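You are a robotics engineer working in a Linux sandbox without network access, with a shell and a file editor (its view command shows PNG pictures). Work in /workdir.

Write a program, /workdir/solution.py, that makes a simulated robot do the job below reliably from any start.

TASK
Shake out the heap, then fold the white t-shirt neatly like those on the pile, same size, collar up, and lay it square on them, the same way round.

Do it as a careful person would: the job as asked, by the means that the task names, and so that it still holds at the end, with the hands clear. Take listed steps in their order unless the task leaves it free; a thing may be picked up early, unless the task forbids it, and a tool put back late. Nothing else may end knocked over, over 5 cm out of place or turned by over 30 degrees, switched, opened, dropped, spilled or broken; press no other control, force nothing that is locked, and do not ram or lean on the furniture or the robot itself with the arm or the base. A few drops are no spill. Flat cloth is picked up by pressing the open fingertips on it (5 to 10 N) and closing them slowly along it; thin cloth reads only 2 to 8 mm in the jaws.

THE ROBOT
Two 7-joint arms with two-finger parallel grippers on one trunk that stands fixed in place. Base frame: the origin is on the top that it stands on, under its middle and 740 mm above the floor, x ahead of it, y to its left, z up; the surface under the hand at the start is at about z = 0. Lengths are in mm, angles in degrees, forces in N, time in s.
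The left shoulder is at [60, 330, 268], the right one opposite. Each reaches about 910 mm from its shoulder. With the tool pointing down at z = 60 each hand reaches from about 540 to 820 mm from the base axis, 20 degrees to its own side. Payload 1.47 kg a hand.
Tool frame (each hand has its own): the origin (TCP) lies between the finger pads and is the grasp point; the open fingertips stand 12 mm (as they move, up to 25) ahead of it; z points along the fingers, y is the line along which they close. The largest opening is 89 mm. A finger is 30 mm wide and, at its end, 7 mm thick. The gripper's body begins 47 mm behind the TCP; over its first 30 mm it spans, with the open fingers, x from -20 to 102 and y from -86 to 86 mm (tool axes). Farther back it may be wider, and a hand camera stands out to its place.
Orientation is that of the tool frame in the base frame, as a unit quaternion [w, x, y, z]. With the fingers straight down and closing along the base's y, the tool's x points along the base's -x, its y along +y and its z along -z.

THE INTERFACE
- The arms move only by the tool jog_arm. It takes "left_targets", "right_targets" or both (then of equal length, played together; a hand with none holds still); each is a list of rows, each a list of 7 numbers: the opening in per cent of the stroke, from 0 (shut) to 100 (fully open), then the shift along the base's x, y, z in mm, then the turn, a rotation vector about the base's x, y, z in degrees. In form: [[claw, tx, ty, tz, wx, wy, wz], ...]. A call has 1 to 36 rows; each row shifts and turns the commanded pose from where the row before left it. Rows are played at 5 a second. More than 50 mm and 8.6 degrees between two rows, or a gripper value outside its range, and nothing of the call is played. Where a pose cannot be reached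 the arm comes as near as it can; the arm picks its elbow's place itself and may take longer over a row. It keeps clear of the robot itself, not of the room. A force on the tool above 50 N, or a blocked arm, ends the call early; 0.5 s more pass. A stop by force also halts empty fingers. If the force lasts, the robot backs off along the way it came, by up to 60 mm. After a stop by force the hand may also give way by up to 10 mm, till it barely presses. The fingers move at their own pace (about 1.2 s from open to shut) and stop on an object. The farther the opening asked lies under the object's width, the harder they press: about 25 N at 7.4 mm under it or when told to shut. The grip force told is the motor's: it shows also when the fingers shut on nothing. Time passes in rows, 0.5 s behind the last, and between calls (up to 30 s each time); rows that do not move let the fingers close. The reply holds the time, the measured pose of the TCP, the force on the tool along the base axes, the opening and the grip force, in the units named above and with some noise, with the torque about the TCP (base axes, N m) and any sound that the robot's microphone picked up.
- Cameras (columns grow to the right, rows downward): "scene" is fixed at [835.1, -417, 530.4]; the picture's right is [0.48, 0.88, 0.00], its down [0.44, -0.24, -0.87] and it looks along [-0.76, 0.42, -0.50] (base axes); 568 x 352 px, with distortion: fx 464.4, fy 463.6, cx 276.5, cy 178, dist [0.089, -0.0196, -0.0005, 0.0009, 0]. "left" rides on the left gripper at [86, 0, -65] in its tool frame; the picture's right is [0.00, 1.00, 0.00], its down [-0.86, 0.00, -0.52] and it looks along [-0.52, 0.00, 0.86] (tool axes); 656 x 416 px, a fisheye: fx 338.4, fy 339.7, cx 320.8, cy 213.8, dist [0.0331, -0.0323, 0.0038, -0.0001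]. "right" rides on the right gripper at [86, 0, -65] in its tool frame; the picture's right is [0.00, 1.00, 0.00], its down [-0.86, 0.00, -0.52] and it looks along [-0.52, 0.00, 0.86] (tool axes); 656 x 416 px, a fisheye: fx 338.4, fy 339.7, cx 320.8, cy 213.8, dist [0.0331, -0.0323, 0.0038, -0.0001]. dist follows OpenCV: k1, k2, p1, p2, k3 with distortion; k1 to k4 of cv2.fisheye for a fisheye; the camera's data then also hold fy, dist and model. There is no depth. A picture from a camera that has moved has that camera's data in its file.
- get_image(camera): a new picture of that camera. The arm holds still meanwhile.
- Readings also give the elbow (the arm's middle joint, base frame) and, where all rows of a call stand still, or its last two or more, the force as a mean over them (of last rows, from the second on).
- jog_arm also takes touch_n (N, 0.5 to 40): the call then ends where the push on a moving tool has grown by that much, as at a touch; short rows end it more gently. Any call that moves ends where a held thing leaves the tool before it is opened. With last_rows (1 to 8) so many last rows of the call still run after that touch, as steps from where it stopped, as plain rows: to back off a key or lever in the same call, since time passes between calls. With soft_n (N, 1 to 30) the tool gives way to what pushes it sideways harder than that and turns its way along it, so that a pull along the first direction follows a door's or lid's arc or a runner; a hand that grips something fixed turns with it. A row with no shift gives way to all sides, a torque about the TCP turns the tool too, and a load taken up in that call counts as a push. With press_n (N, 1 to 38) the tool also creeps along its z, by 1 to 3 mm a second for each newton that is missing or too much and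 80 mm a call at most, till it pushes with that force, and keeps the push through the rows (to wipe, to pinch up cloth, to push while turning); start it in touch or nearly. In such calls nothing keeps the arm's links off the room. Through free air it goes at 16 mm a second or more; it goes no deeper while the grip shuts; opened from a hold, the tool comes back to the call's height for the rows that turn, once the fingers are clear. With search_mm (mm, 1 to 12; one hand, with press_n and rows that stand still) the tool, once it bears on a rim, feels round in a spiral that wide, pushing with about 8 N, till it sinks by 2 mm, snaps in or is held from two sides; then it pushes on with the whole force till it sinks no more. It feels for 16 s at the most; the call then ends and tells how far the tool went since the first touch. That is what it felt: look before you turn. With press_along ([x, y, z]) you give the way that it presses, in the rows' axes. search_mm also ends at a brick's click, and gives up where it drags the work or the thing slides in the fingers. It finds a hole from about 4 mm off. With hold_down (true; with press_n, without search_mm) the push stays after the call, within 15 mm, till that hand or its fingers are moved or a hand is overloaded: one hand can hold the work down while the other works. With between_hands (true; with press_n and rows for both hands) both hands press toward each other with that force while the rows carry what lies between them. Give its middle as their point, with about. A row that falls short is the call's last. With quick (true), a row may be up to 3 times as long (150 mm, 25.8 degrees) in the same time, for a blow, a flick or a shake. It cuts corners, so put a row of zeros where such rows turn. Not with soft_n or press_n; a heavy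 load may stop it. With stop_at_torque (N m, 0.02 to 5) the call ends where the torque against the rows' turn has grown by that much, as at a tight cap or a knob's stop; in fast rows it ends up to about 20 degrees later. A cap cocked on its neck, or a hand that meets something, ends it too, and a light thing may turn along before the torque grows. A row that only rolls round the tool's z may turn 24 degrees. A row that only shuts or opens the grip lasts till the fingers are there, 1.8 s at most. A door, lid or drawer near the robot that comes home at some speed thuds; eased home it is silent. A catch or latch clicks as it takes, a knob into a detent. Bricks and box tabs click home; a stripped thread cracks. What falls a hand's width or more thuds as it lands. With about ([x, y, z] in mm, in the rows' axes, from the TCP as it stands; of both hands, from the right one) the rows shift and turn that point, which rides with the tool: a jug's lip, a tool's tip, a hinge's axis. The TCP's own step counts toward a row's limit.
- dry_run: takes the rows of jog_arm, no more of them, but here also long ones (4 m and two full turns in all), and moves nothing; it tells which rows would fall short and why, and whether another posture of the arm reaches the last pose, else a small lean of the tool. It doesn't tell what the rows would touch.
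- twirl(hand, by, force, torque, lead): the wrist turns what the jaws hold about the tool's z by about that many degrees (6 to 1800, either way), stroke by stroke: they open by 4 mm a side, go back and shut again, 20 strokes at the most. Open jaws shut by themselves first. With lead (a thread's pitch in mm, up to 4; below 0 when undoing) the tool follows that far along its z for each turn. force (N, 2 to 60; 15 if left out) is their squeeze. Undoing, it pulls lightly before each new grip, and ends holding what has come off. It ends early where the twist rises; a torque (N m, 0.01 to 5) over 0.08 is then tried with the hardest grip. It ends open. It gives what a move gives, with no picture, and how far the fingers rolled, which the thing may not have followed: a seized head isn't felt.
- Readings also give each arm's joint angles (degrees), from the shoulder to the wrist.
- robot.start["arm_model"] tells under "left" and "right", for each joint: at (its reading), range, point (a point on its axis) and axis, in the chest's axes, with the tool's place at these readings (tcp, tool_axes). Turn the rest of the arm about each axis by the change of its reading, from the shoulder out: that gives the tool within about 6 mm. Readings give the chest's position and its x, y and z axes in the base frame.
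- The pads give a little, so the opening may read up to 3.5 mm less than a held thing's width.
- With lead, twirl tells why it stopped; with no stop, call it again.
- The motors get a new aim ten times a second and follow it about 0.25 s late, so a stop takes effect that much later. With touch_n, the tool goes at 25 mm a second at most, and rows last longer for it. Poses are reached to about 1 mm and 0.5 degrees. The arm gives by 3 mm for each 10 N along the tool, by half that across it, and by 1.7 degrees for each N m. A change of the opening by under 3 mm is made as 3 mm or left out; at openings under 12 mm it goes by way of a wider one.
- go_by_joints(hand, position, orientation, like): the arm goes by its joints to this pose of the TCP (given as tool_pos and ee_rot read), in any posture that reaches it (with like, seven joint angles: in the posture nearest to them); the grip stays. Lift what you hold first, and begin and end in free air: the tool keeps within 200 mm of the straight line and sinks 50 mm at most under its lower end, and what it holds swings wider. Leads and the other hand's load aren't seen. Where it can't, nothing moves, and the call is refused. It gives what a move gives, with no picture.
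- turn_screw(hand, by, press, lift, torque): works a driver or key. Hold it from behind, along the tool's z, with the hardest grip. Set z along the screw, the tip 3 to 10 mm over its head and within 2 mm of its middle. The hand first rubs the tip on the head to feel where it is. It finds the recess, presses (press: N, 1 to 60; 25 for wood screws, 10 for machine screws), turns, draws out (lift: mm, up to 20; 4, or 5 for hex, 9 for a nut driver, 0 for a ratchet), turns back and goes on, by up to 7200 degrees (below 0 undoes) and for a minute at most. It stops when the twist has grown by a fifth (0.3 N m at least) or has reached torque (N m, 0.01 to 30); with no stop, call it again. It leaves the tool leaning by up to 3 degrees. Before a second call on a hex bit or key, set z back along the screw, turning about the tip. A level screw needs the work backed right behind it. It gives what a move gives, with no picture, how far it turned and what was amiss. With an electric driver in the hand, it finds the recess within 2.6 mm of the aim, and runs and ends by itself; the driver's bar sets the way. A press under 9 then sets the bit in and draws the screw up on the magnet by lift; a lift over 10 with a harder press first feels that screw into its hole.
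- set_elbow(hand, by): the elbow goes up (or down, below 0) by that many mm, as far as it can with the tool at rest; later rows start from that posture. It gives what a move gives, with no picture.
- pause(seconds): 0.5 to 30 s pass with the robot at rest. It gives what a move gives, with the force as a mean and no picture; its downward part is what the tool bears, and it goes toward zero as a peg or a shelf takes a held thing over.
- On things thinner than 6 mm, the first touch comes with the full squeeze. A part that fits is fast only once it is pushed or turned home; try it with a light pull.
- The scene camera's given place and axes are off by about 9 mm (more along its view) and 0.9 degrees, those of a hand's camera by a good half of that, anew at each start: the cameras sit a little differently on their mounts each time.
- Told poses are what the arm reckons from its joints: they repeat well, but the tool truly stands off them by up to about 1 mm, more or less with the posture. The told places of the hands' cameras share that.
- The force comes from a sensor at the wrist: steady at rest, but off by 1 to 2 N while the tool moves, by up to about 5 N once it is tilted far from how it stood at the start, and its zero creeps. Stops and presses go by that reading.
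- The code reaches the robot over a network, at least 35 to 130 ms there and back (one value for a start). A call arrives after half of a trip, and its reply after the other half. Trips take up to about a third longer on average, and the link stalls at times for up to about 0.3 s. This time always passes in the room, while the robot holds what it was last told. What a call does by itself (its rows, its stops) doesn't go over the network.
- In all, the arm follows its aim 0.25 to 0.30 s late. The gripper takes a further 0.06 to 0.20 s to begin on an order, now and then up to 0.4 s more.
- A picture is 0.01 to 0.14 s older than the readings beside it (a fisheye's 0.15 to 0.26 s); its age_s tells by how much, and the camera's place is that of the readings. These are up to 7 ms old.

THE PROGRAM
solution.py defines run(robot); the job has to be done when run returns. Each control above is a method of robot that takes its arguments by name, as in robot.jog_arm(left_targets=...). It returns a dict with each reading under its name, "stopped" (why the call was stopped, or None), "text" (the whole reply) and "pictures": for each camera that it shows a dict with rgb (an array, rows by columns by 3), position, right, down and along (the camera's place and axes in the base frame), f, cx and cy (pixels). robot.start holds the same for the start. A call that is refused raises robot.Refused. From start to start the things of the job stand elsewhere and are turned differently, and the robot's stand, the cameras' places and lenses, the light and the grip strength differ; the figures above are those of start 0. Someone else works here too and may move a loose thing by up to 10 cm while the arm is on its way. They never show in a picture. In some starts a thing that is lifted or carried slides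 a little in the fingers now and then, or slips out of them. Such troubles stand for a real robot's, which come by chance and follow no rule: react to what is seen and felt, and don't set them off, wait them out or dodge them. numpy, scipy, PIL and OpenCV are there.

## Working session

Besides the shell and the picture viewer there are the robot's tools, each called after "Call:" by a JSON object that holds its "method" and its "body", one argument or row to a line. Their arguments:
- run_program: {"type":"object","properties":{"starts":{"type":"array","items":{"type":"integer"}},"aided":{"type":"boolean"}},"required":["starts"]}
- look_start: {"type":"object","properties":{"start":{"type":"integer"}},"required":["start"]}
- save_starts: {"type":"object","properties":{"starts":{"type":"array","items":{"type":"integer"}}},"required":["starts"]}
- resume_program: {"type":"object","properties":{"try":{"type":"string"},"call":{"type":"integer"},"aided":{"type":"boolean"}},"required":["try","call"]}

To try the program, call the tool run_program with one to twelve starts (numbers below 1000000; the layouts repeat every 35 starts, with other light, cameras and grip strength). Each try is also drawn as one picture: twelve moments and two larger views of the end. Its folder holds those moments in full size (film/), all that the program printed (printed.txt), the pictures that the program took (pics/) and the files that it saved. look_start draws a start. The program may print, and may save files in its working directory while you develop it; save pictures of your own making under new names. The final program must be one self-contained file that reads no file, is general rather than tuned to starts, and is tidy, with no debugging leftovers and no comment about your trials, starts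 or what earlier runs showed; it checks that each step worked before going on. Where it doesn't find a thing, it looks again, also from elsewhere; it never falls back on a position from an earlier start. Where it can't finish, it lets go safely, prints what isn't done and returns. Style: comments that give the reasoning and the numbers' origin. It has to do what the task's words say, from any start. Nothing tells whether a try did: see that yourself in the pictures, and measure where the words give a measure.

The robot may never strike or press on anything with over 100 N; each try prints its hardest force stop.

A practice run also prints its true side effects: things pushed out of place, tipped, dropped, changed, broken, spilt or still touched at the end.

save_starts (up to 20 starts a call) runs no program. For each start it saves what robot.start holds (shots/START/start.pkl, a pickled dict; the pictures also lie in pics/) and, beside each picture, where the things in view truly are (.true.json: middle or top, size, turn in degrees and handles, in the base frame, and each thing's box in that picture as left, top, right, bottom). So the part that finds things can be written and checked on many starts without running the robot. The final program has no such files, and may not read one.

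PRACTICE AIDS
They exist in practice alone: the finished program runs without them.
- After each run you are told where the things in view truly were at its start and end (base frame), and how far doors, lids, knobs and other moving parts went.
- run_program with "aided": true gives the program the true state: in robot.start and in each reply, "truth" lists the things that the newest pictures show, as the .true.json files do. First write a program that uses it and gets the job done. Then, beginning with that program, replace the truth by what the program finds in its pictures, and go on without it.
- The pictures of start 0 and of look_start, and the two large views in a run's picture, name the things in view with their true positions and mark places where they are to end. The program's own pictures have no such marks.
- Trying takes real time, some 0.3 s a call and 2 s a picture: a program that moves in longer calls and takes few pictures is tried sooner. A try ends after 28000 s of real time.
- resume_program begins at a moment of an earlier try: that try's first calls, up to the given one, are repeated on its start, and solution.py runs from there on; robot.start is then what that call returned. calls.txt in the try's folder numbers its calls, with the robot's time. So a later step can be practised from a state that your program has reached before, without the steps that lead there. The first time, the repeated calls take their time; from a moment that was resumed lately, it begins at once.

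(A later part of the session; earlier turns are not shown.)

```bash
cd /workdir && cat src/45_plans.py
```

```text
# ---------------------------------------------------------------- planning
FINGER = 25.0           # the shut fingertips stand this far under the TCP
PINCH_HEIGHT = 42.0     # of the TCP over flat cloth, before it feels down to it
HOVER = 130.0           # of the TCP while an empty hand passes over cloth
SAFE_GAP = 5.0          # the balls are fuller than the links, so a small gap between them will do
AMPLE_GAP = 25.0        # more room than this is not sought

# A place to pinch: the direction along which the jaws close, the height of what the cloth
# lies on, and by how many degrees the closing direction may be off.
Spot = namedtuple("Spot", "point closing ground skews", defaults=(0.0, (0, -25, 25)))
# `over` and `start` hold a pose for each hand: before it goes down to the cloth, and after.
Plan = namedtuple("Plan", "worth over start stops")


def rests(hand, room):
    """High poses out of the other arm's way, on several headings from the shoulder."""
    side = np.sign(SHOULDER[hand][1])
    poses = np.array([[*(SHOULDER[hand][:2] + 320 * way(side * a)), 520, 180 + side * a, *(5 * way(side * a))]
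                      for a in (0, -15, 20, 45, -35, 70)])
    return poses[room_for(hand, poses, room)[0] > SAFE_GAP]


def detours(hand, begin, goal, room):
    """Poses by way of which a hand may go: on the straight line, and above or inward of its ends."""
    poses = [*np.linspace(begin, goal, 4)[1:3]]
    for pose in (begin, goal):
        poses += [[*pose[:2], max(pose[2], 330), *pose[3:]],
                  [*(pose[:2] + [400, 0]) / 2, max(pose[2], 200), pose[3], 0, 0]]
    poses = eased(hand, poses, room)
    return poses[room_for(hand, poses, room)[0] > 0]


def route(chains, angles, begin, goal, room, refused):
    """Moves by the joints, [(hand, pose)], that take the hands in turn from their poses to their
    goals, if need be by way of detours and rests. An A* search; gives None without a way."""
    poses = {hand: [begin[hand], goal[hand], *rests(hand, room), *detours(hand, begin[hand], goal[hand], room)]
             for hand in HANDS}
    places = {hand: [angles[hand]] + [chains[hand].angles_for(pose) for pose in poses[hand][1:]] for hand in HANDS}
    there = {hand: np.abs(goal[hand] - begin[hand]).max() < 3 for hand in HANDS}

    def seconds(hand, a, b):
        return 0 if a == b or there[hand] and (a, b) == (0, 1) else 1 + np.abs(places[hand][a] - places[hand][b]).max() / 50

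    @cache
    def swept(hand, a, b):
        track, posture = chains[hand].sweep(places[hand][a], places[hand][b])
        gaps, balls = room_for(hand, track, room, posture)
        # go_by_joints would seek another way if this one strayed 200 mm or sank by 50.
        strays = norm(track[:, :3] - np.linspace(track[0, :3], track[-1, :3], len(track)))
        lowest = min(track[0, 2], track[-1, 2])
        return np.minimum.reduce([gaps, 190 - strays, track[:, 2] - max(lowest - 45, min(lowest, HOVER) - 20)]), balls

    queue, seen = [(0, 0, (0, 0), ())], set()
    while queue:
        _, cost, state, moves = heappop(queue)
        if not any(seconds(hand, k, 1) for hand, k in zip(HANDS, state)):
            return [(hand, poses[hand][k]) for hand, k in moves]
        if state not in seen:
            seen.add(state)
            for side, hand in enumerate(HANDS):
                standing = swept(OTHER[hand], state[1 - side], state[1 - side])[1][:1]
                for k in range(1, len(poses[hand])):
                    gaps, balls = swept(hand, state[side], k)
                    gaps = np.minimum(gaps, between(balls, standing))
                    lack = min(AMPLE_GAP, gaps[0], gaps[-1] if k == 1 else np.inf) - gaps.min()
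                    if gaps.min() > min(0, gaps[0]) - 12 and (hand, *poses[hand][k]) not in refused:
                        after = (k, state[1]) if side == 0 else (state[0], k)
                        spent = cost + seconds(hand, state[side], k) + (max(lack, 0) / 8) ** 2
                        left = sum(seconds(other, j, 1) for other, j in zip(HANDS, after))
                        heappush(queue, (spent + left, spent, after, (*moves, (hand, k))))
    return None


def ways_for(hand, spot, path, room, tilts, skews, square):
    """The ways in which a hand can pinch a spot and follow a path: costs and stops for each.

    A path's rows are poses, but with yaws and leans added to those of the pinch; a seventh
    number tells how much of the pinch's own lean is left. A hand may tilt about its line of
    closing, since both fingertips then still touch."""
    grips = np.reshape([[*spot.point, spot.ground + PINCH_HEIGHT, yaw, *(tilt * way(spot.closing + skew + 90)),
                         0.4 * abs(tilt) + 0.3 * abs(skew) + 0.02 * abs(yaw - 180 - heading(hand, spot.point))]
                        for skew in skews for tilt in tilts
                        for yaw in yaws_for(hand, spot.point, spot.closing + skew)], (-1, 7))
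    grips = grips[room_for(hand, grips[:, :6], room)[0] > SAFE_GAP]
    path = np.array([[*spot.point, spot.ground + HOVER, 0, 0, 0, 1], *path], float)
    stops = np.repeat(path[None, :, :6], len(grips), 0)
    stops[..., 3] += grips[:, None, 3]
    stops[..., 4:] += grips[:, None, 4:6] * path[:, 6:]
    stops = eased(hand, stops, room, square)
    costs = grips[:, 6] + 0.3 * np.maximum(norm(stops[..., 4:]).max(1) - 30, 0)
    return costs, np.concatenate([stops[:, :1], grips[:, None, :6], stops[:, 1:]], 1)


def plan_for(tasks, room, tilts=(0, -14, 14, -28, 28), square=0):
    """The best plan for {hand: (spot, path)}, or None. A hand without a task gets out of the way."""
    count = 2 + len(next(iter(tasks.values()))[1])
    rows = np.linspace(0, count - 1, 4 * count - 3)
    blend = np.maximum(0, 1 - np.abs(rows[:, None] - np.arange(count)))     # from stops to rows
    best = None
    for plain in (True, False):         # upright hands first; most often they will do
        ways = []
        for hand in HANDS:
            if hand in tasks:
                spot, path = tasks[hand]
                costs, stops = ways_for(hand, spot, path, room, *(((0,), (0,)) if plain else (tilts, spot.skews)),
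                                        square)
            else:
                stops = np.repeat(rests(hand, room)[:, None], count, 1)
                costs = 0.1 * np.arange(len(stops))
            gaps, balls = room_for(hand, blend @ stops, room)
            gaps = gaps.min(1) if hand in tasks else np.full(len(stops), AMPLE_GAP)
            clear = gaps > SAFE_GAP
            ways.append((costs[clear], stops[clear], gaps[clear], balls[clear].astype(np.float32)))
            if not clear.any():
                break
        else:
            costs, stops, gaps, balls = zip(*ways)
            gap = np.minimum(between(balls[0][:, None], balls[1][None]).min(-1), np.minimum.outer(*gaps))
            worth = np.where(gap > SAFE_GAP, np.minimum(gap, AMPLE_GAP) - np.add.outer(*costs), -np.inf)
            chosen = np.unravel_index(worth.argmax(), worth.shape)
            if worth[chosen] > (best.worth if best else -np.inf):
                poses = {hand: options[k] for hand, options, k in zip(HANDS, stops, chosen)}
                best = Plan(worth[chosen], {hand: poses[hand][0] for hand in HANDS},
                            {hand: poses[hand][1] for hand in tasks},
                            [{hand: poses[hand][k] for hand in tasks} for k in range(2, count)])
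        if best and best.worth > 10:
            break
    return best


def best_of(plans):
    return max((plan for plan in plans if plan), key=lambda plan: plan.worth, default=None)


def best_laying(frames, planner, count=6):
    """Weighs room for the cloth against room for the arms; gives (plan, frame) or None."""
    tried = ((spare, planner(frame), frame) for spare, frame in frames)
    found = list(islice((item for item in tried if item[1]), count))
    return max(found, key=lambda item: 0.5 * min(item[0], 25) + item[1].worth)[1:] if found else None


def layings(pinched, lying, hanging, room):
    """Where cloth may be laid, the roomiest first: [(room in mm, frame)].

    A frame's origin is where the hands end and its v the way they drag. In it are given the
    points to be pinched next, the cloth's outline, and where it hangs before it touches."""
    origins = GRID[::8, ::8][room.workable[::8, ::8] > -10]
    found = []
    for angle in range(0, 360, 10):
        turned = Frame([0, 0], angle)
        spare = np.min([weight * sample(layer, origins[:, None] + turned.at(*np.transpose(points))).min(1)
                        for layer, points, weight in ((room.workable, pinched, 1), (room.free, lying, 1),
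                                                      (room.airy, hanging, 2))], 0)
        chosen = []
        for k in np.argsort(-spare)[:150]:
            if spare[k] > -25 and len(chosen) < 6 and all(norm(origins[k] - origins[j]) > 30 for j in chosen):
                chosen.append(k)
        found += [(spare[k], Frame(origins[k], angle)) for k in chosen]
    return sorted(found, key=lambda item: -item[0])


def descent(hang, run_up=50.0):
    """(v, height) of the hands that lay hanging cloth down, ending at v = 0.

    Going forward as far as down lays the cloth without slack. The start is flatter, so that
    the lower end is already dragged as it touches and cannot tuck under."""
    top = hang + FINGER
    return [(-hang - run_up, top + 35), (-hang + 60, top - 45), (-0.45 * hang, 0.47 * hang + FINGER),
            (-45, 65), (0, FINGER + 6)]


HEM_SPAN = 2 * HALF_BODY - 32       # between the hands, when they hold the hem's corners
LIFTED = 3      # so many stops of a laying bring the cloth to where it hangs ready


def lifting(begin, frame, hang, ground=0.0):
    """(point, share of the turn, height) of the stops that lift cloth and lay it along a frame."""
    (run_up, top), *down = descent(hang)
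    ready = frame.at(0, run_up)
    return [(begin, 0, ground + 150), ((begin + ready) / 2, 0.5, 0.8 * top), (ready, 1, top),
            *((frame.at(0, v), 1, height) for v, height in down)]


def laying_plan(spots, span, hang, frame, room, sides=(1, -1)):
    """Lifts the cloth by two spots, the left hand's first, and lays it with that hand on one
    of these sides of the frame. The hands turn with the line between them, so nothing twists."""
    left, right = (spot.point for spot in spots)
    stages = lifting((left + right) / 2, frame, hang)
    stages.insert(LIFTED, stages[LIFTED - 1])       # there it is stretched
    apart = [min(norm(left - right), span)] * LIFTED + [span] * (len(stages) - LIFTED)
    plans = []
    for side in sides:
        # The arms cannot cross, so the line from the right hand to the left one stays within
        # 125 degrees of +y.
        before, after = (wrap(angle - 90) for angle in (angle_of(left - right), frame.angle + 90 * side))
        if max(abs(before), abs(after)) < 125:
            turn = after - before
            plans.append(plan_for({
                hand: (spot, [[*(middle + half * width * way(90 + before + share * turn)), height,
                               share * turn, 0, 0, 1 - share]
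                              for (middle, share, height), width in zip(stages, apart)])
                for hand, spot, half in zip(HANDS, spots, (0.5, -0.5))}, room))
    return best_of(plans)


def dragging_plan(hand, spot, hang, frame, room):
    """Lifts the cloth by one spot and draws it out along the frame, the pinched tip ahead."""
    stages = lifting(spot.point, frame, hang, spot.ground)
    turn = wrap(frame.angle - spot.closing, 180)
    return plan_for({hand: (spot, [[*point, height, share * turn, 0, 0, 1 - share]
                                   for point, share, height in stages])}, room)


def turning_plan(spots, landings, room, lean=20):
    """Two hands turn an edge over, in an arc about the line midway to where it lands."""
    paths = []
    for spot, landing in zip(spots, landings):
        move = landing - spot.point
        paths.append([[*(spot.point + share * move), FINGER + 8 + rise * norm(move) / 2, 0,
                       *(-tilt * lean * unit(move)), 1]
                      for share, rise, tilt in ((0.03, 0.2, 0), (0.2, 0.6, 0), (0.5, 0.8, 0.3),
                                                (0.8, 0.5, 0.7), (1, 0.06, 1))])
    return best_of(plan_for(dict(zip(hands, zip(spots, paths))), room) for hands in (HANDS, HANDS[::-1]))


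def flap_plan(shirt, side, places, folds, room):
    """Folds one side in. `places` are the (|u|, v) to pinch, `folds` the |u| of the fold there."""
    return turning_plan([Spot(shirt.at(side * u, v), shirt.angle + 90) for u, v in places],
                        [shirt.at(side * (2 * fold - u), v) for (u, v), fold in zip(places, folds)], room)


def halving_plan(shirt, places, reach, room):
    """Brings the hem up to `reach`. `places` are the (u, v) to pinch."""
    return turning_plan([Spot(shirt.at(u, v), shirt.angle) for u, v in places],
                        [shirt.at(u, reach - v) for u, v in places], room)


def ease_of_folding(shirt, room):
    """The worth of the hardest of the steps that follow, for a shirt that lies in this frame."""
    def plans():
        yield halving_plan(shirt, [(-80, 8), (80, 8)], SHIRT_LENGTH - 15, room)
        for side in (1, -1):
            yield flap_plan(shirt, side, [(200, 360), (HALF_BODY - 8, 20)], (110, 104), room)
        yield stacking_plan(Frame(shirt.at(0, SHIRT_LENGTH / 2), shirt.angle), SHIRT_LENGTH / 2, room)

    worths = [plan.worth for plan in takewhile(bool, plans())]
    return min(worths) if len(worths) == 4 else -np.inf


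def folding_places(room):
    """Where the shirt can be laid out by its hem and then be folded, the best first:
    [(worth, frame of that laying, the sides of it on which the left hand can be)]."""
    places = []
    pinched = [(side * u, -v) for side in (1, -1) for u, v in ((HALF_BODY - 8, 20), (200, 360))]
    for spare, frame in layings(pinched, SHIRT * [1, -1], curtain(SHIRT_LENGTH), room):
        if sum(frame.angle == other.angle for _, other, _ in places) < 2 and len(places) < 24:
            corners = hem_at(frame)
            sides = [side for side in (1, -1)
                     if laying_plan(corners[::side], HEM_SPAN, SHIRT_LENGTH, frame, room, [side])]
            ease = ease_of_folding(Frame(frame.origin, frame.angle + 180), room) if sides else -np.inf
            if ease > -np.inf:
                places.append((ease + 0.4 * min(spare, 25), frame, sides))
    return sorted(places, key=lambda place: -place[0])


def hem_at(frame):
    """The spots at the hem's corners, once the hem is laid in this frame."""
    return [Spot(frame.at(side * HEM_SPAN / 2, 0), frame.angle) for side in (1, -1)]


def curtain(hang):
    """Where the shirt hangs between two hands before it is laid."""
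    return [(u, descent(hang)[0][0]) for u in np.linspace(-170, 170, 5)]


def hand_orders(spots, room):
    """The orders (left, right) in which the two hands can take two spots."""
    return [pair for pair in (spots, spots[::-1])
            if plan_for({hand: (spot, []) for hand, spot in zip(HANDS, pair)}, room)]


def same_face_side(pair, body):
    """The side of a laying's frame on which the left hand keeps the same face up.

    `body` is the direction in which the cloth now extends from the pair of spots."""
    return int(np.sign(wrap(body - angle_of(pair[0].point - pair[1].point))))


def hem_laying(spots, body, turn_over, places, room):
    """The best (plan, frame, whether it turns the shirt over) that lays the shirt out for folding.

    `turn_over` is true, false, or None if it may be either."""
    found = []
    pairs = hand_orders(spots, room)
    for worth, frame, sides in places:
        for pair, side in product(pairs, sides):
            turns = side != same_face_side(pair, body)
            plan = turn_over in (None, turns) and laying_plan(pair, HEM_SPAN, SHIRT_LENGTH, frame, room, [side])
            if plan:
                found.append((worth + 0.3 * plan.worth, (plan, frame, turns)))
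        if len(found) > 2:
            break
    return max(found, key=lambda item: item[0])[1] if found else None


def hem_shifting(spots, body, turn_over, places, room):
    """Like hem_laying, but a laying of the lower part only, from which hem_laying can go on.

    As the arms cannot cross, turning the shirt over mostly needs the hands to swap corners."""
    hang = 280      # enough for the hem to be recognized again
    pairs = hand_orders(spots, room)
    frames = layings([(-160, 0), (160, 0)], list(product((-170, 170), (-100, -220))), curtain(hang), room)
    for _, frame in sorted(frames, key=lambda item: abs(wrap(item[1].angle - 90, 180)) + 0.2 * abs(item[1].origin[1])
                           - min(item[0], 30)):
        for pair, side in product(pairs, (1, -1)):
            plan = laying_plan(pair, HEM_SPAN, hang, frame, room, [side])
            turns = side != same_face_side(pair, body)
            left_to_turn = None if turn_over is None else turn_over != turns
            if plan and hem_laying(hem_at(frame), frame.angle + 180, left_to_turn, places, room):
                return plan, frame, turns
    return None


def stacking_plan(packet, length, room):
    """Lifts the folded shirt by the middle of its fold, the origin of `packet`, and lays it on the pile.

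    It hangs from the fold and goes down with its other face up, where the collar shows."""
    hand, pile, inset = room.pile.hand, room.pile.frame, 14
    spot = Spot(packet.at(0, inset), packet.angle, 4, (0,))
    onto = Frame(pile.at(0, inset - length / 2), pile.angle + 180)
    down = [(onto.at(0, v), 1, height + PILE_TOP + 5) for v, height in descent(length - inset, 35)]
    lifted, ready, top = packet.at(0, 0.6 * length), down[0][0], length + 140      # that clears the basket
    shares = np.linspace(0.15, 1, 4)
    arc = swing(hand, lifted, ready, shares, 420)       # that far out, the hand can turn upright
    stages = [(packet.at(0, 0.25 * length), 0, spot.ground + 130), (lifted, 0, top),
              *((point, share, top) for point, share in zip(arc, shares)),
              *((point, 1, top) for point in np.linspace(arc[-1], ready, 4)[1:]), *down]
    turn = wrap(onto.angle - packet.angle)
    return best_of(plan_for({hand: (spot, [[*point, height, share * whole, 0, 0, 1] for point, share, height in stages])},
                            room, (0,), square)
                   for whole in (turn, turn - np.copysign(360, turn)) for square in (1, -1))
```

```bash
cd /workdir && cat src/50_arms.py src/35_cloth.py; cat dev/res2.py dev/e18.py dev/e15.py dev/e13.py dev/mk.sh dev/fin.py dev/pics.py
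```

```text
# ---------------------------------------------------------------- moving
VIEW = {"left": np.array([340.0, 190, 630, 180, 28, 0]), "right": np.array([340.0, -190, 630, 180, 28, 0])}
STILL = [0.0] * 6
FREE_AIR = 55.0     # a TCP this high has its fingertips over spread cloth


class Arms:
    """Plays planned poses as rows and keeps the newest readings."""

    def __init__(self, robot):
        self.robot, self.reading, self.room = robot, dict(robot.start), None
        self.claw = {hand: 100.0 for hand in HANDS}
        self.chains = {hand: Chain(hand, robot.start["arm_model"][hand]) for hand in HANDS}

    def call(self, control, **arguments):
        reply = getattr(self.robot, control)(**arguments)
        self.reading.update(reply)
        return reply

    def pose(self, hand):
        return pose_of(hand, np.array(self.reading[hand + "_tool_pos"], float),
                       Rotation.from_quat(np.roll(self.reading[hand + "_ee_rot"], -1)))

    def poses(self):
        return {hand: self.pose(hand) for hand in HANDS}

    def angles(self, hand):
        return np.array(self.reading[hand + "_joint angles"], float)

    def force(self, hand):
        return np.array(self.reading[hand + "_contact_force"], float)

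    def holds(self, hand):
        """Pinched cloth reads 2 to 8 mm, a bunch of it a little more."""
        return self.claw[hand] == 0 and 1 < self.reading[hand + "_width"] < 20

    def picture(self, hand):
        return self.call("get_image", camera=hand)["pictures"][hand]

    def jog(self, steps, **options):
        """Plays {hand: rows without the claw}."""
        for first in range(0, len(next(iter(steps.values()))), 36):
            targets = {hand + "_targets": [[float(k) for k in (self.claw[hand], *row)]
                                           for row in rows[first:first + 36]]
                       for hand, rows in steps.items()}
            reply = self.call("jog_arm", **targets, **options)
            if reply["stopped"] or "out of reach" in reply["text"]:
                raise Trouble(f"a move ended early ({reply['stopped'] or 'out of reach'})")

    def set_claws(self, hands, claw, **options):
        self.claw.update({hand: claw for hand in hands})
        self.jog({hand: [STILL] for hand in hands}, **options)

    def move(self, stops, step=48.0):
        """Goes through the stops by rows, halting to reset the elbows before they stray into anything.

        That takes free air, so the way back up from a low end is looked at as well."""
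        moving, start, least = list(stops[-1]), self.poses(), 0
        rows = len(tracks_through(start, stops, step)[moving[0]]) - 1
        back_up = {hand: eased(hand, [*pose[:2], max(pose[2], HOVER), *pose[3:]], self.room) for hand, pose in stops[-1].items()}
        tracks = tracks_through(start, [*stops, back_up], step)
        while rows:
            wanted = np.minimum(clearance(tracks, self.room), 15) - 10
            if least:
                self.reset_elbows(tracks, wanted)
            gaps = clearance(tracks, self.room, self.postures(tracks))
            tight = np.flatnonzero(gaps < wanted)
            halts = [k for k in range(least, rows) if all(tracks[hand][k, 2] > FREE_AIR for hand in moving)]
            count = max((k for k in halts if k < tight[0]), default=halts[0]) if halts and len(tight) else rows
            rows, least = rows - count, 2
            if gaps[:count + 1].min() < min(gaps[0], 0) - 20:
                raise Trouble("an arm would touch something")
            steps = {}
            for hand in moving:
                track, tracks[hand] = tracks[hand][:count + 1], tracks[hand][count:]
                steps[hand] = [[*(b - a)[:3], *(rotation(b) * rotation(a).inv()).as_rotvec(degrees=True)]
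                               for a, b in zip(track, track[1:])]
            self.jog(steps)

    def postures(self, tracks):
        return {hand: self.chains[hand].follow(self.angles(hand), tracks[hand]) for hand in HANDS}

    def reset_elbows(self, tracks, wanted):
        """Swings the elbows to where the coming rows, most of all the next ones, get the wanted gaps."""
        def lack(postures):
            return np.maximum(wanted - clearance(tracks, self.room, postures), 0) @ 0.85 ** np.arange(len(wanted))

        for hand in HANDS:
            chain, pose, postures = self.chains[hand], self.pose(hand), self.postures(tracks)
            lacks = {third: lack({**postures, hand: chain.follow(chain.angles_for(pose, third), tracks[hand])})
                     for third in (0, -12, 12, -24, 24)}
            third = min(lacks, key=lacks.get)
            if lacks[third] < 0.7 * lack(postures) and pose[2] > FREE_AIR:
                with suppress(self.robot.Refused):
                    self.go_by_joints(hand, pose, third)

    def go_by_joints(self, hand, pose, third=0.0):
        reply = self.call("go_by_joints", hand=hand, position=pose[:3].tolist(),
                          orientation=np.roll(rotation(pose).as_quat(), 1).tolist(),
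                          like=self.chains[hand].angles_for(pose, third).tolist())
        if reply["stopped"]:
            raise Trouble(f"a move ended early ({reply['stopped']})")

    def travel(self, goal):
        """Takes the hands through free air to {hand: pose}, where their elbows are on top."""
        refused = set()
        while len(refused) < 4:
            begin = self.poses()
            moves = route(self.chains, {hand: self.angles(hand) for hand in HANDS}, begin, goal, self.room, refused)
            if moves is None:
                break
            try:
                for hand, pose in moves:
                    self.go_by_joints(hand, pose)
                return
            except self.robot.Refused:
                refused.add((hand, *pose))
        raise Trouble("no clear way for the arms")

    def take_view_posture(self):
        """The arms start with the last joint at its end; this puts it in mid range."""
        for order in (HANDS, HANDS[::-1]):
            with suppress(self.robot.Refused):
                for hand in order:
                    self.go_by_joints(hand, VIEW[hand])
                return
        raise GiveUp("the arms cannot be raised for a look at the table")


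# ---------------------------------------------------------------- the white shirt
# One half of the spread shirt, u across it and v from the hem toward the collar, as measured
# in pictures: hem corner, armpit, the two ends of the cuff, shoulder, neck.
HALF_SHIRT = np.array([[176, 0], [176, 280], [215, 295], [215, 385], [150, 437], [55, 478]], float)
SHIRT = np.vstack([HALF_SHIRT, HALF_SHIRT[::-1] * [-1, 1]])
HALF_BODY, SHIRT_LENGTH = 176.0, 478.0


class Cloth:
    """The white shirt's outline, as it lies on the table."""

    def __init__(self, view, room):
        self.view, self.room = view, room
        # The pile's top is seen beyond its foot; there, only what is whiter than it counts.
        pile = room.pile.corners(8)
        self.on_pile = painted(hull([*pile, *self.projected(pile, PILE_TOP, view.height)]))
        allowed = view.seen & (room.on_table > -30) & (room.off_tall > 0)
        bright = view.light > np.where(self.on_pile, room.pile.light + 0.14, 0.22)
        white = opened(allowed & bright & (view.warmth < 0.25), 3)
        parts = patches(ndi.binary_closing(white | (view.blue & allowed & ~self.on_pile), iterations=3), 6000)
        if not parts:
            raise Trouble("the white shirt is not to be seen")
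        self.mask = ndi.binary_fill_holes(parts[0])
        self.points, self.edge = GRID[self.mask], outline(self.mask)
        self.middle, self.depth = self.points.mean(0), depth_in(self.mask)
        self.ink = GRID[view.blue & (self.depth > 2) & ~self.on_pile]
        self.whole = view.seen[(self.depth < 0) & (self.depth > -6)].mean() > 0.97

    def projected(self, points, height, onto):
        """Where the camera's rays through points at one height meet another height."""
        camera = self.view.shot.place
        return camera[:2] + (points - camera[:2]) * (camera[2] - onto) / (camera[2] - height)

    def outward(self, point):
        """The direction in which the outline points at one of its points."""
        return angle_of(point - self.points[norm(self.points - point) < 55].mean(0))

    def farthest(self, direction):
        """The outline's outermost point in a direction; of a blunt end, its middle."""
        reach = self.edge @ way(direction)
        close = self.edge[(reach > reach.max() - 4) & (norm(self.edge - self.edge[reach.argmax()]) < 50)]
        return self.edge[norm(self.edge - close.mean(0)).argmin()]

    def tips(self):
        """The parts that stick out, the most pointed and farthest out first."""
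        found = []
        for point in (self.farthest(direction) for direction in range(0, 360, 15)):
            filled = (norm(self.points - point) < 55).sum() * CELL ** 2 / (np.pi * 55 ** 2)
            # On the side turned from the camera, a heap's top is seen beyond its foot.
            averted = max(0, (point - self.view.shot.place[:2]) @ way(self.outward(point)))
            found.append((norm(point - self.middle) - 200 * filled - 0.1 * averted, point))
        tips = []
        for _, point in sorted(found, key=lambda item: -item[0]):
            if all(norm(point - other) > 45 for other in tips):
                tips.append(point)
        return tips

    def spot(self, tip, inset=14.0):
        """Where and along which direction to pinch a tip."""
        direction = self.outward(tip)
        point, ground = tip - inset * way(direction), 0.0
        raised_point = self.projected(point, self.view.height, PILE_TOP + 10)
        if sample(self.room.off_pile, raised_point) < 0:
            point, ground = raised_point, PILE_TOP + 10
        return Spot(point, direction, ground, (0, -30, 30, 90))

    def side(self, frame, side, stations):
        """How far the outline lies to one side (1 or -1) of a frame's v axis, at these v."""
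        return side * extent(self.mask, frame, stations)[(side + 1) // 2]

    def ends(self, frame, stations):
        """The v at which the outline begins and ends, at these u."""
        return extent(self.mask, frame, stations, across=False)

    def body(self, shirt):
        """Fits the frame anew to the hem and the sides under the sleeves, folded in or not.

        Also gives the width, as a function of v."""
        stations = np.arange(25, 251, 15.0)
        for _ in range(3):
            low, high = extent(self.mask, shirt, stations)
            met = np.isfinite(low)
            if met.sum() < 5:
                raise Trouble("the shirt is not where it was left")
            slope, shift = np.polyfit(stations[met], (low + high)[met] / 2, 1)
            start = np.nanmedian(self.ends(shirt, shift + np.arange(-60, 61, 10))[0])
            shirt = Frame(shirt.at(shift + slope * start, start), shirt.angle + np.degrees(np.arctan(slope)))
        return shirt, np.poly1d(np.polyfit(stations[met], (high - low)[met], 1))

    def lies_flat(self, shirt):
        """Whether hem, sides, shoulders and neck all lie where a spread shirt has them."""
        half = np.vstack([np.linspace(*pair, 8) for pair in (
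            ([10, 0], [160, 0]), ([HALF_BODY, 15], [HALF_BODY, 255]), HALF_SHIRT[-2:])])
        off = np.abs(sample(self.depth, shirt.at(half[:, 0] * [[1], [-1]], half[:, 1])))
        say('   flat?', float(np.percentile(off, 90)), float(off.max()), float(shirt.of(self.edge)[1].max()))
        return np.percentile(off, 90) < 11 and off.max() < 18 and shirt.of(self.edge)[1].max() < SHIRT_LENGTH + 20

    def hem_spots(self, shirt):
        """The hem's corners, to be pinched across the hem, just inside both edges."""
        spots = []
        for side in (1, -1):
            near = self.edge[norm(self.edge - shirt.at(side * HALF_BODY, 0)) < 90]
            u, v = shirt.of(near[np.argmax(near @ (side * shirt.side - shirt.along))])
            u = side * (np.fmin(self.side(shirt, side, [v + 25])[0], abs(u) + 10) - 17)
            spots.append(Spot(shirt.at(u, np.fmax(self.ends(shirt, [u - 8 * side])[0][0], v - 10) + 4), shirt.angle))
        return spots


def find_hem(cloth):
    """The end of the cloth that looks most like the hem: a straight edge and two square sides.

    Gives its frame (origin at the hem's middle, v into the shirt) and the share of those
    three edges that the outline follows."""
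    across, up = np.linspace(-0.9, 0.9, 21), np.arange(15, 211, 15.0)

    def edges(half):
        return np.concatenate([across * half, 0 * up + half, 0 * up - half]), np.concatenate([0 * across, up, up])

    def misfit(values):
        return sample(cloth.depth, Frame(values[:2], values[2]).at(*edges(values[3])))

    guesses = []
    shifts = np.stack(np.meshgrid(np.arange(-96, 97, 12.0), np.arange(-6, 80, 12.0)), -1).reshape(-1, 2)
    for angle in range(0, 360, 5):
        frame = Frame(cloth.middle, angle)
        origins = frame.at(shifts[:, 0], frame.of(cloth.edge)[1].min() + shifts[:, 1])
        off = sample(cloth.depth, origins[:, None] + Frame([0, 0], angle).at(*edges(HALF_BODY - 5)))
        cost = np.minimum(np.abs(off), 30).mean(1)
        guesses.append((cost.min(), angle, origins[cost.argmin()]))
    found = []
    for _, angle, origin in sorted(guesses, key=lambda guess: guess[0]):
        if len(found) < 4 and all(abs(wrap(angle - other.angle)) > 40 for other, _ in found):
            # Soft pleats make the body narrower, by up to 30 mm; it is never much wider.
            fit = least_squares(misfit, [*origin, angle, HALF_BODY - 5], loss="cauchy", f_scale=6,
                                bounds=([-np.inf] * 3 + [HALF_BODY - 15], [np.inf] * 3 + [HALF_BODY + 4])).x
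            found.append((Frame(fit[:2], fit[2]), np.mean(np.exp(-(misfit(fit) / 14) ** 2))))
    return max(found, key=lambda hem: hem[1])
def resumed(robot):
    W=[t for t in robot.start['truth'] if 'white' in t['name']][0]
    d,key=min((norm(np.subtract(c,W['centre']))+norm(np.subtract(k,W['neck'])),a) for a in CTX if a!='model' for n,c,k in CTX[a]['states']); C=CTX[key]; say('ctx',key,float(d))
    robot.start.setdefault('arm_model',CTX['model']); j=Job(robot); j.eye=C['eye']; j.mount[j.eye]=np.array(C['mount']); R=Room.__new__(Room)
    un=lambda b:np.unpackbits(np.frombuffer(b,np.uint8))[:MIDDLE.size].reshape(MIDDLE.shape)>0
    R.table=un(C['table']); R.on_table=depth_in(R.table); R.off_basket=-depth_in(un(C['basket'])); R.walls=[(np.array(o),x) for o,x in C['walls']]
    p=C['pile']; R.set_pile(Pile(Frame(p[0],p[1]),p[2],p[3],np.array(p[4]),p[5])); j.room=j.arms.room=R
    for h in HANDS: j.arms.claw[h]=round(robot.start[h+'_width']/0.888)
    return j,key
def guarded(f):
    def run(robot):
        try: f(robot)
        except Exception as e:
            import traceback; say(traceback.format_exc()); print('CRASH',repr(e))
    return run
@guarded
def run(robot):
    j,key=resumed(robot); A=j.arms
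    cloth=Cloth(Map(j.shot(j.eye),16,j.room.table),j.room); packet,width,length=squared(cloth.mask,Frame(cloth.middle,255)); fold=Frame(packet.at(0,-length/2),packet.angle)
    plan=stacking_plan(fold,length,j.room); plan.over['left']=np.array([400,260,260,262,-6,-48.])
    j.pinch(plan,70); j.shot('left')
    s=[p['right'] for p in plan.stops]
    for p in (s[0],(s[0]+s[1])/2,0.25*s[0]+0.75*s[1],s[1]):
        j.carry([{'right':p}],35); j.shot('left')
    A.call('pause',seconds=3); j.shot('left')
    j.carry([{'right':s[1]+[0,0,0,90,0,0]}],35); j.shot('left')
    j.carry([{'right':s[1]+[0,0,0,180,0,0]}],35); j.shot('left')
def run(robot):
    global FOLD_OPENING,HEM_OPENING,FLAP_INSET,SHRINK
    import zlib
    k=zlib.crc32(robot.start['pictures']['scene']['rgb'].tobytes())%3
    if k==1: FOLD_OPENING=35; SHRINK=(8,10)
    if k==2: FOLD_OPENING=35; HEM_OPENING=35; FLAP_INSET=1; SHRINK=(8,10)
    say('variant',k)
    j=Job(robot)
    try:
        j.survey()
        for attempt in range(3):
            try:
                j.stack(j.fold(*j.shake_out())); say('DONE'); break
            except Trouble as e:
                say('TROUBLE',repr(e)); print('TROUBLE',repr(e)); j.set_down()
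                if j.arms.reading['time']>200: break
    except (Trouble,GiveUp) as e:
        say('STOP',repr(e)); print('STOP',repr(e))
    except Exception:
        import traceback; say(traceback.format_exc()); print('CRASH')
@guarded
def run(robot):
    j,cloth=resumed(robot,'right',[2.2,-4.9,-2.5,0.1,-0.3,0.0]); hand='right'
    F,w,l=squared(cloth.mask,Frame(cloth.middle,351)); K=Frame(F.at(0,-l/2),F.angle)
    P=j.room.pile; ins=14; L=Frame(P.frame.at(0,-l/2+ins),P.frame.angle+180)
    grasp=[g for g in grasps([(K.at(0,ins),K.angle)],j.room,[hand])][0]
    pose=grasp[hand]; pose[2]+=4; mid=heading(hand,L.origin)+180
    turn=mid+wrap(pose[3]+L.angle-K.angle-mid)-pose[3]
    down=[(v,z+PILE_TOP+5) for v,z in descent(l-10)]
    st=[(K.at(0,0.25*l),0,130),(K.at(0,0.6*l),0,l+60),(K.at(0,0.6*l),0,down[0][1]),(L.at(0,down[0][0]),1,down[0][1])]+[(L.at(0,v),1,z) for v,z in down[1:]]
    stops=stops_for(grasp,[[[*p,z,s*turn,0,0] for p,s,z in st]],j.room)
    j.pinch({**grasp,'left':np.array([500,250,170,270,0,-35.])},70); j.shot('left')
    j.carry(stops[:1],step=30); j.shot('left'); j.carry(stops[1:3],step=30); j.shot('left'); j.arms.picture('scene')
    j.carry(stops[3:4],step=35); j.travel({'left':np.array([520,-130,200,270,0,-35.])}); j.shot('left')
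    j.carry(stops[4:6],step=30); j.shot('left'); j.carry(stops[6:],step=30); j.shot('left'); j.let_go([hand],L.angle)
    over_pile(j)
#!/bin/sh
cd /workdir; cat src/*.py dev/logp.py "$@" > solution.py; python3 -m py_compile solution.py
# packet before transfer, result on the pile (top view, pile outline from truth), and the simulator's end view
import sys; sys.path.insert(0,'/workdir/dev')
from off import *
def local(shot,F,z,half=190,k=1.0):
    g=np.arange(-half,half,1/k); P=F.at(-g[None],-g[:,None]); at=shot.pixels(np.concatenate([P,np.full(P.shape[:2]+(1,),z)],-1)).astype(np.float32)
    im=cv2.remap(shot.picture['rgb'],at,None,cv2.INTER_CUBIC)[:,:,::-1].astype(float); return np.clip(im*225/np.percentile(im,98),0,255).astype(np.uint8).copy(),lambda p:np.round((half-np.stack(F.of(p),-1))*k).astype(np.int32)
def marks(im,to,l):
    W=l['truth'].get('white')
    for c,col in zip(W['own_corners']+[W['neck']],[(0,0,255)]*2+[(255,0,0)]*2+[(0,200,0)]): cv2.circle(im,to(np.array(c[:2])).tolist(),3,col,-1)
if __name__=='__main__':
    ims=[]
    for s in sys.argv[2].split(','):
        run=f'runs/{sys.argv[1]}_start{s}'; L=looks(run); l=L[-1]; G=l['truth']['grey']; F=S.Frame(G['centre'][:2],G['yaw']+90)
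        W=L[-2]['truth']['white']; c=np.array(W['centre'][:2]); im,to=local(L[-2]['shot'],S.Frame(c,S.angle_of(np.array(W['neck'][:2])-c)),16,160); marks(im,to,L[-2]); cv2.putText(im,s,(2,14),0,.5,(0,255,255),1); ims.append(im)
        im,to=local(l['shot'],F,58,160); cv2.polylines(im,[to(F.at(np.array([-1,1,1,-1])*107.5,np.array([-1,-1,1,1])*122))],True,(0,0,255),1); marks(im,to,l); ims.append(im)
        W=l['truth']['white']; u,v=F.of(np.array(W['corners'])[:,:2]); print(s,'u',u.round(),'v',v.round(),'top',W['top_z'],{k:v for k,v in W.items() if k not in('corners','own_corners','name','neck','centre','top_z','box')})
    n=len(ims)//2; sheet(ims[0::2]+ims[1::2],n if n<7 else (n+1)//2,'out/a.png')
import sys; sys.path.insert(0,'/workdir/dev')
from off import *
run=sorted(glob.glob('/workdir/runs/*'))[-1] if len(sys.argv)<2 or sys.argv[1]=='-' else glob.glob(f'/workdir/runs/{sys.argv[1]}*')[0]
L=looks(run); cam=sys.argv[2] if len(sys.argv)>2 else None; ims=[]
for l in L:
    if cam in (None,'-',l['cam']):
        im=cv2.imread(l['file'])[::-1,::-1]; h,w=im.shape[:2]; im=im[:,w//2-200:w//2+200].astype(float); im=np.clip(im*min(1.8,235/np.percentile(im,99)),0,255).astype(np.uint8).copy(); cv2.putText(im,str(l['n']),(2,14),0,.5,(0,255,255),1); ims.append(cv2.resize(im,None,fx=.8,fy=.8,interpolation=cv2.INTER_AREA))
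sheet(ims,min(len(ims),5 if len(ims)>8 else 4),'/workdir/out/a.png')
```

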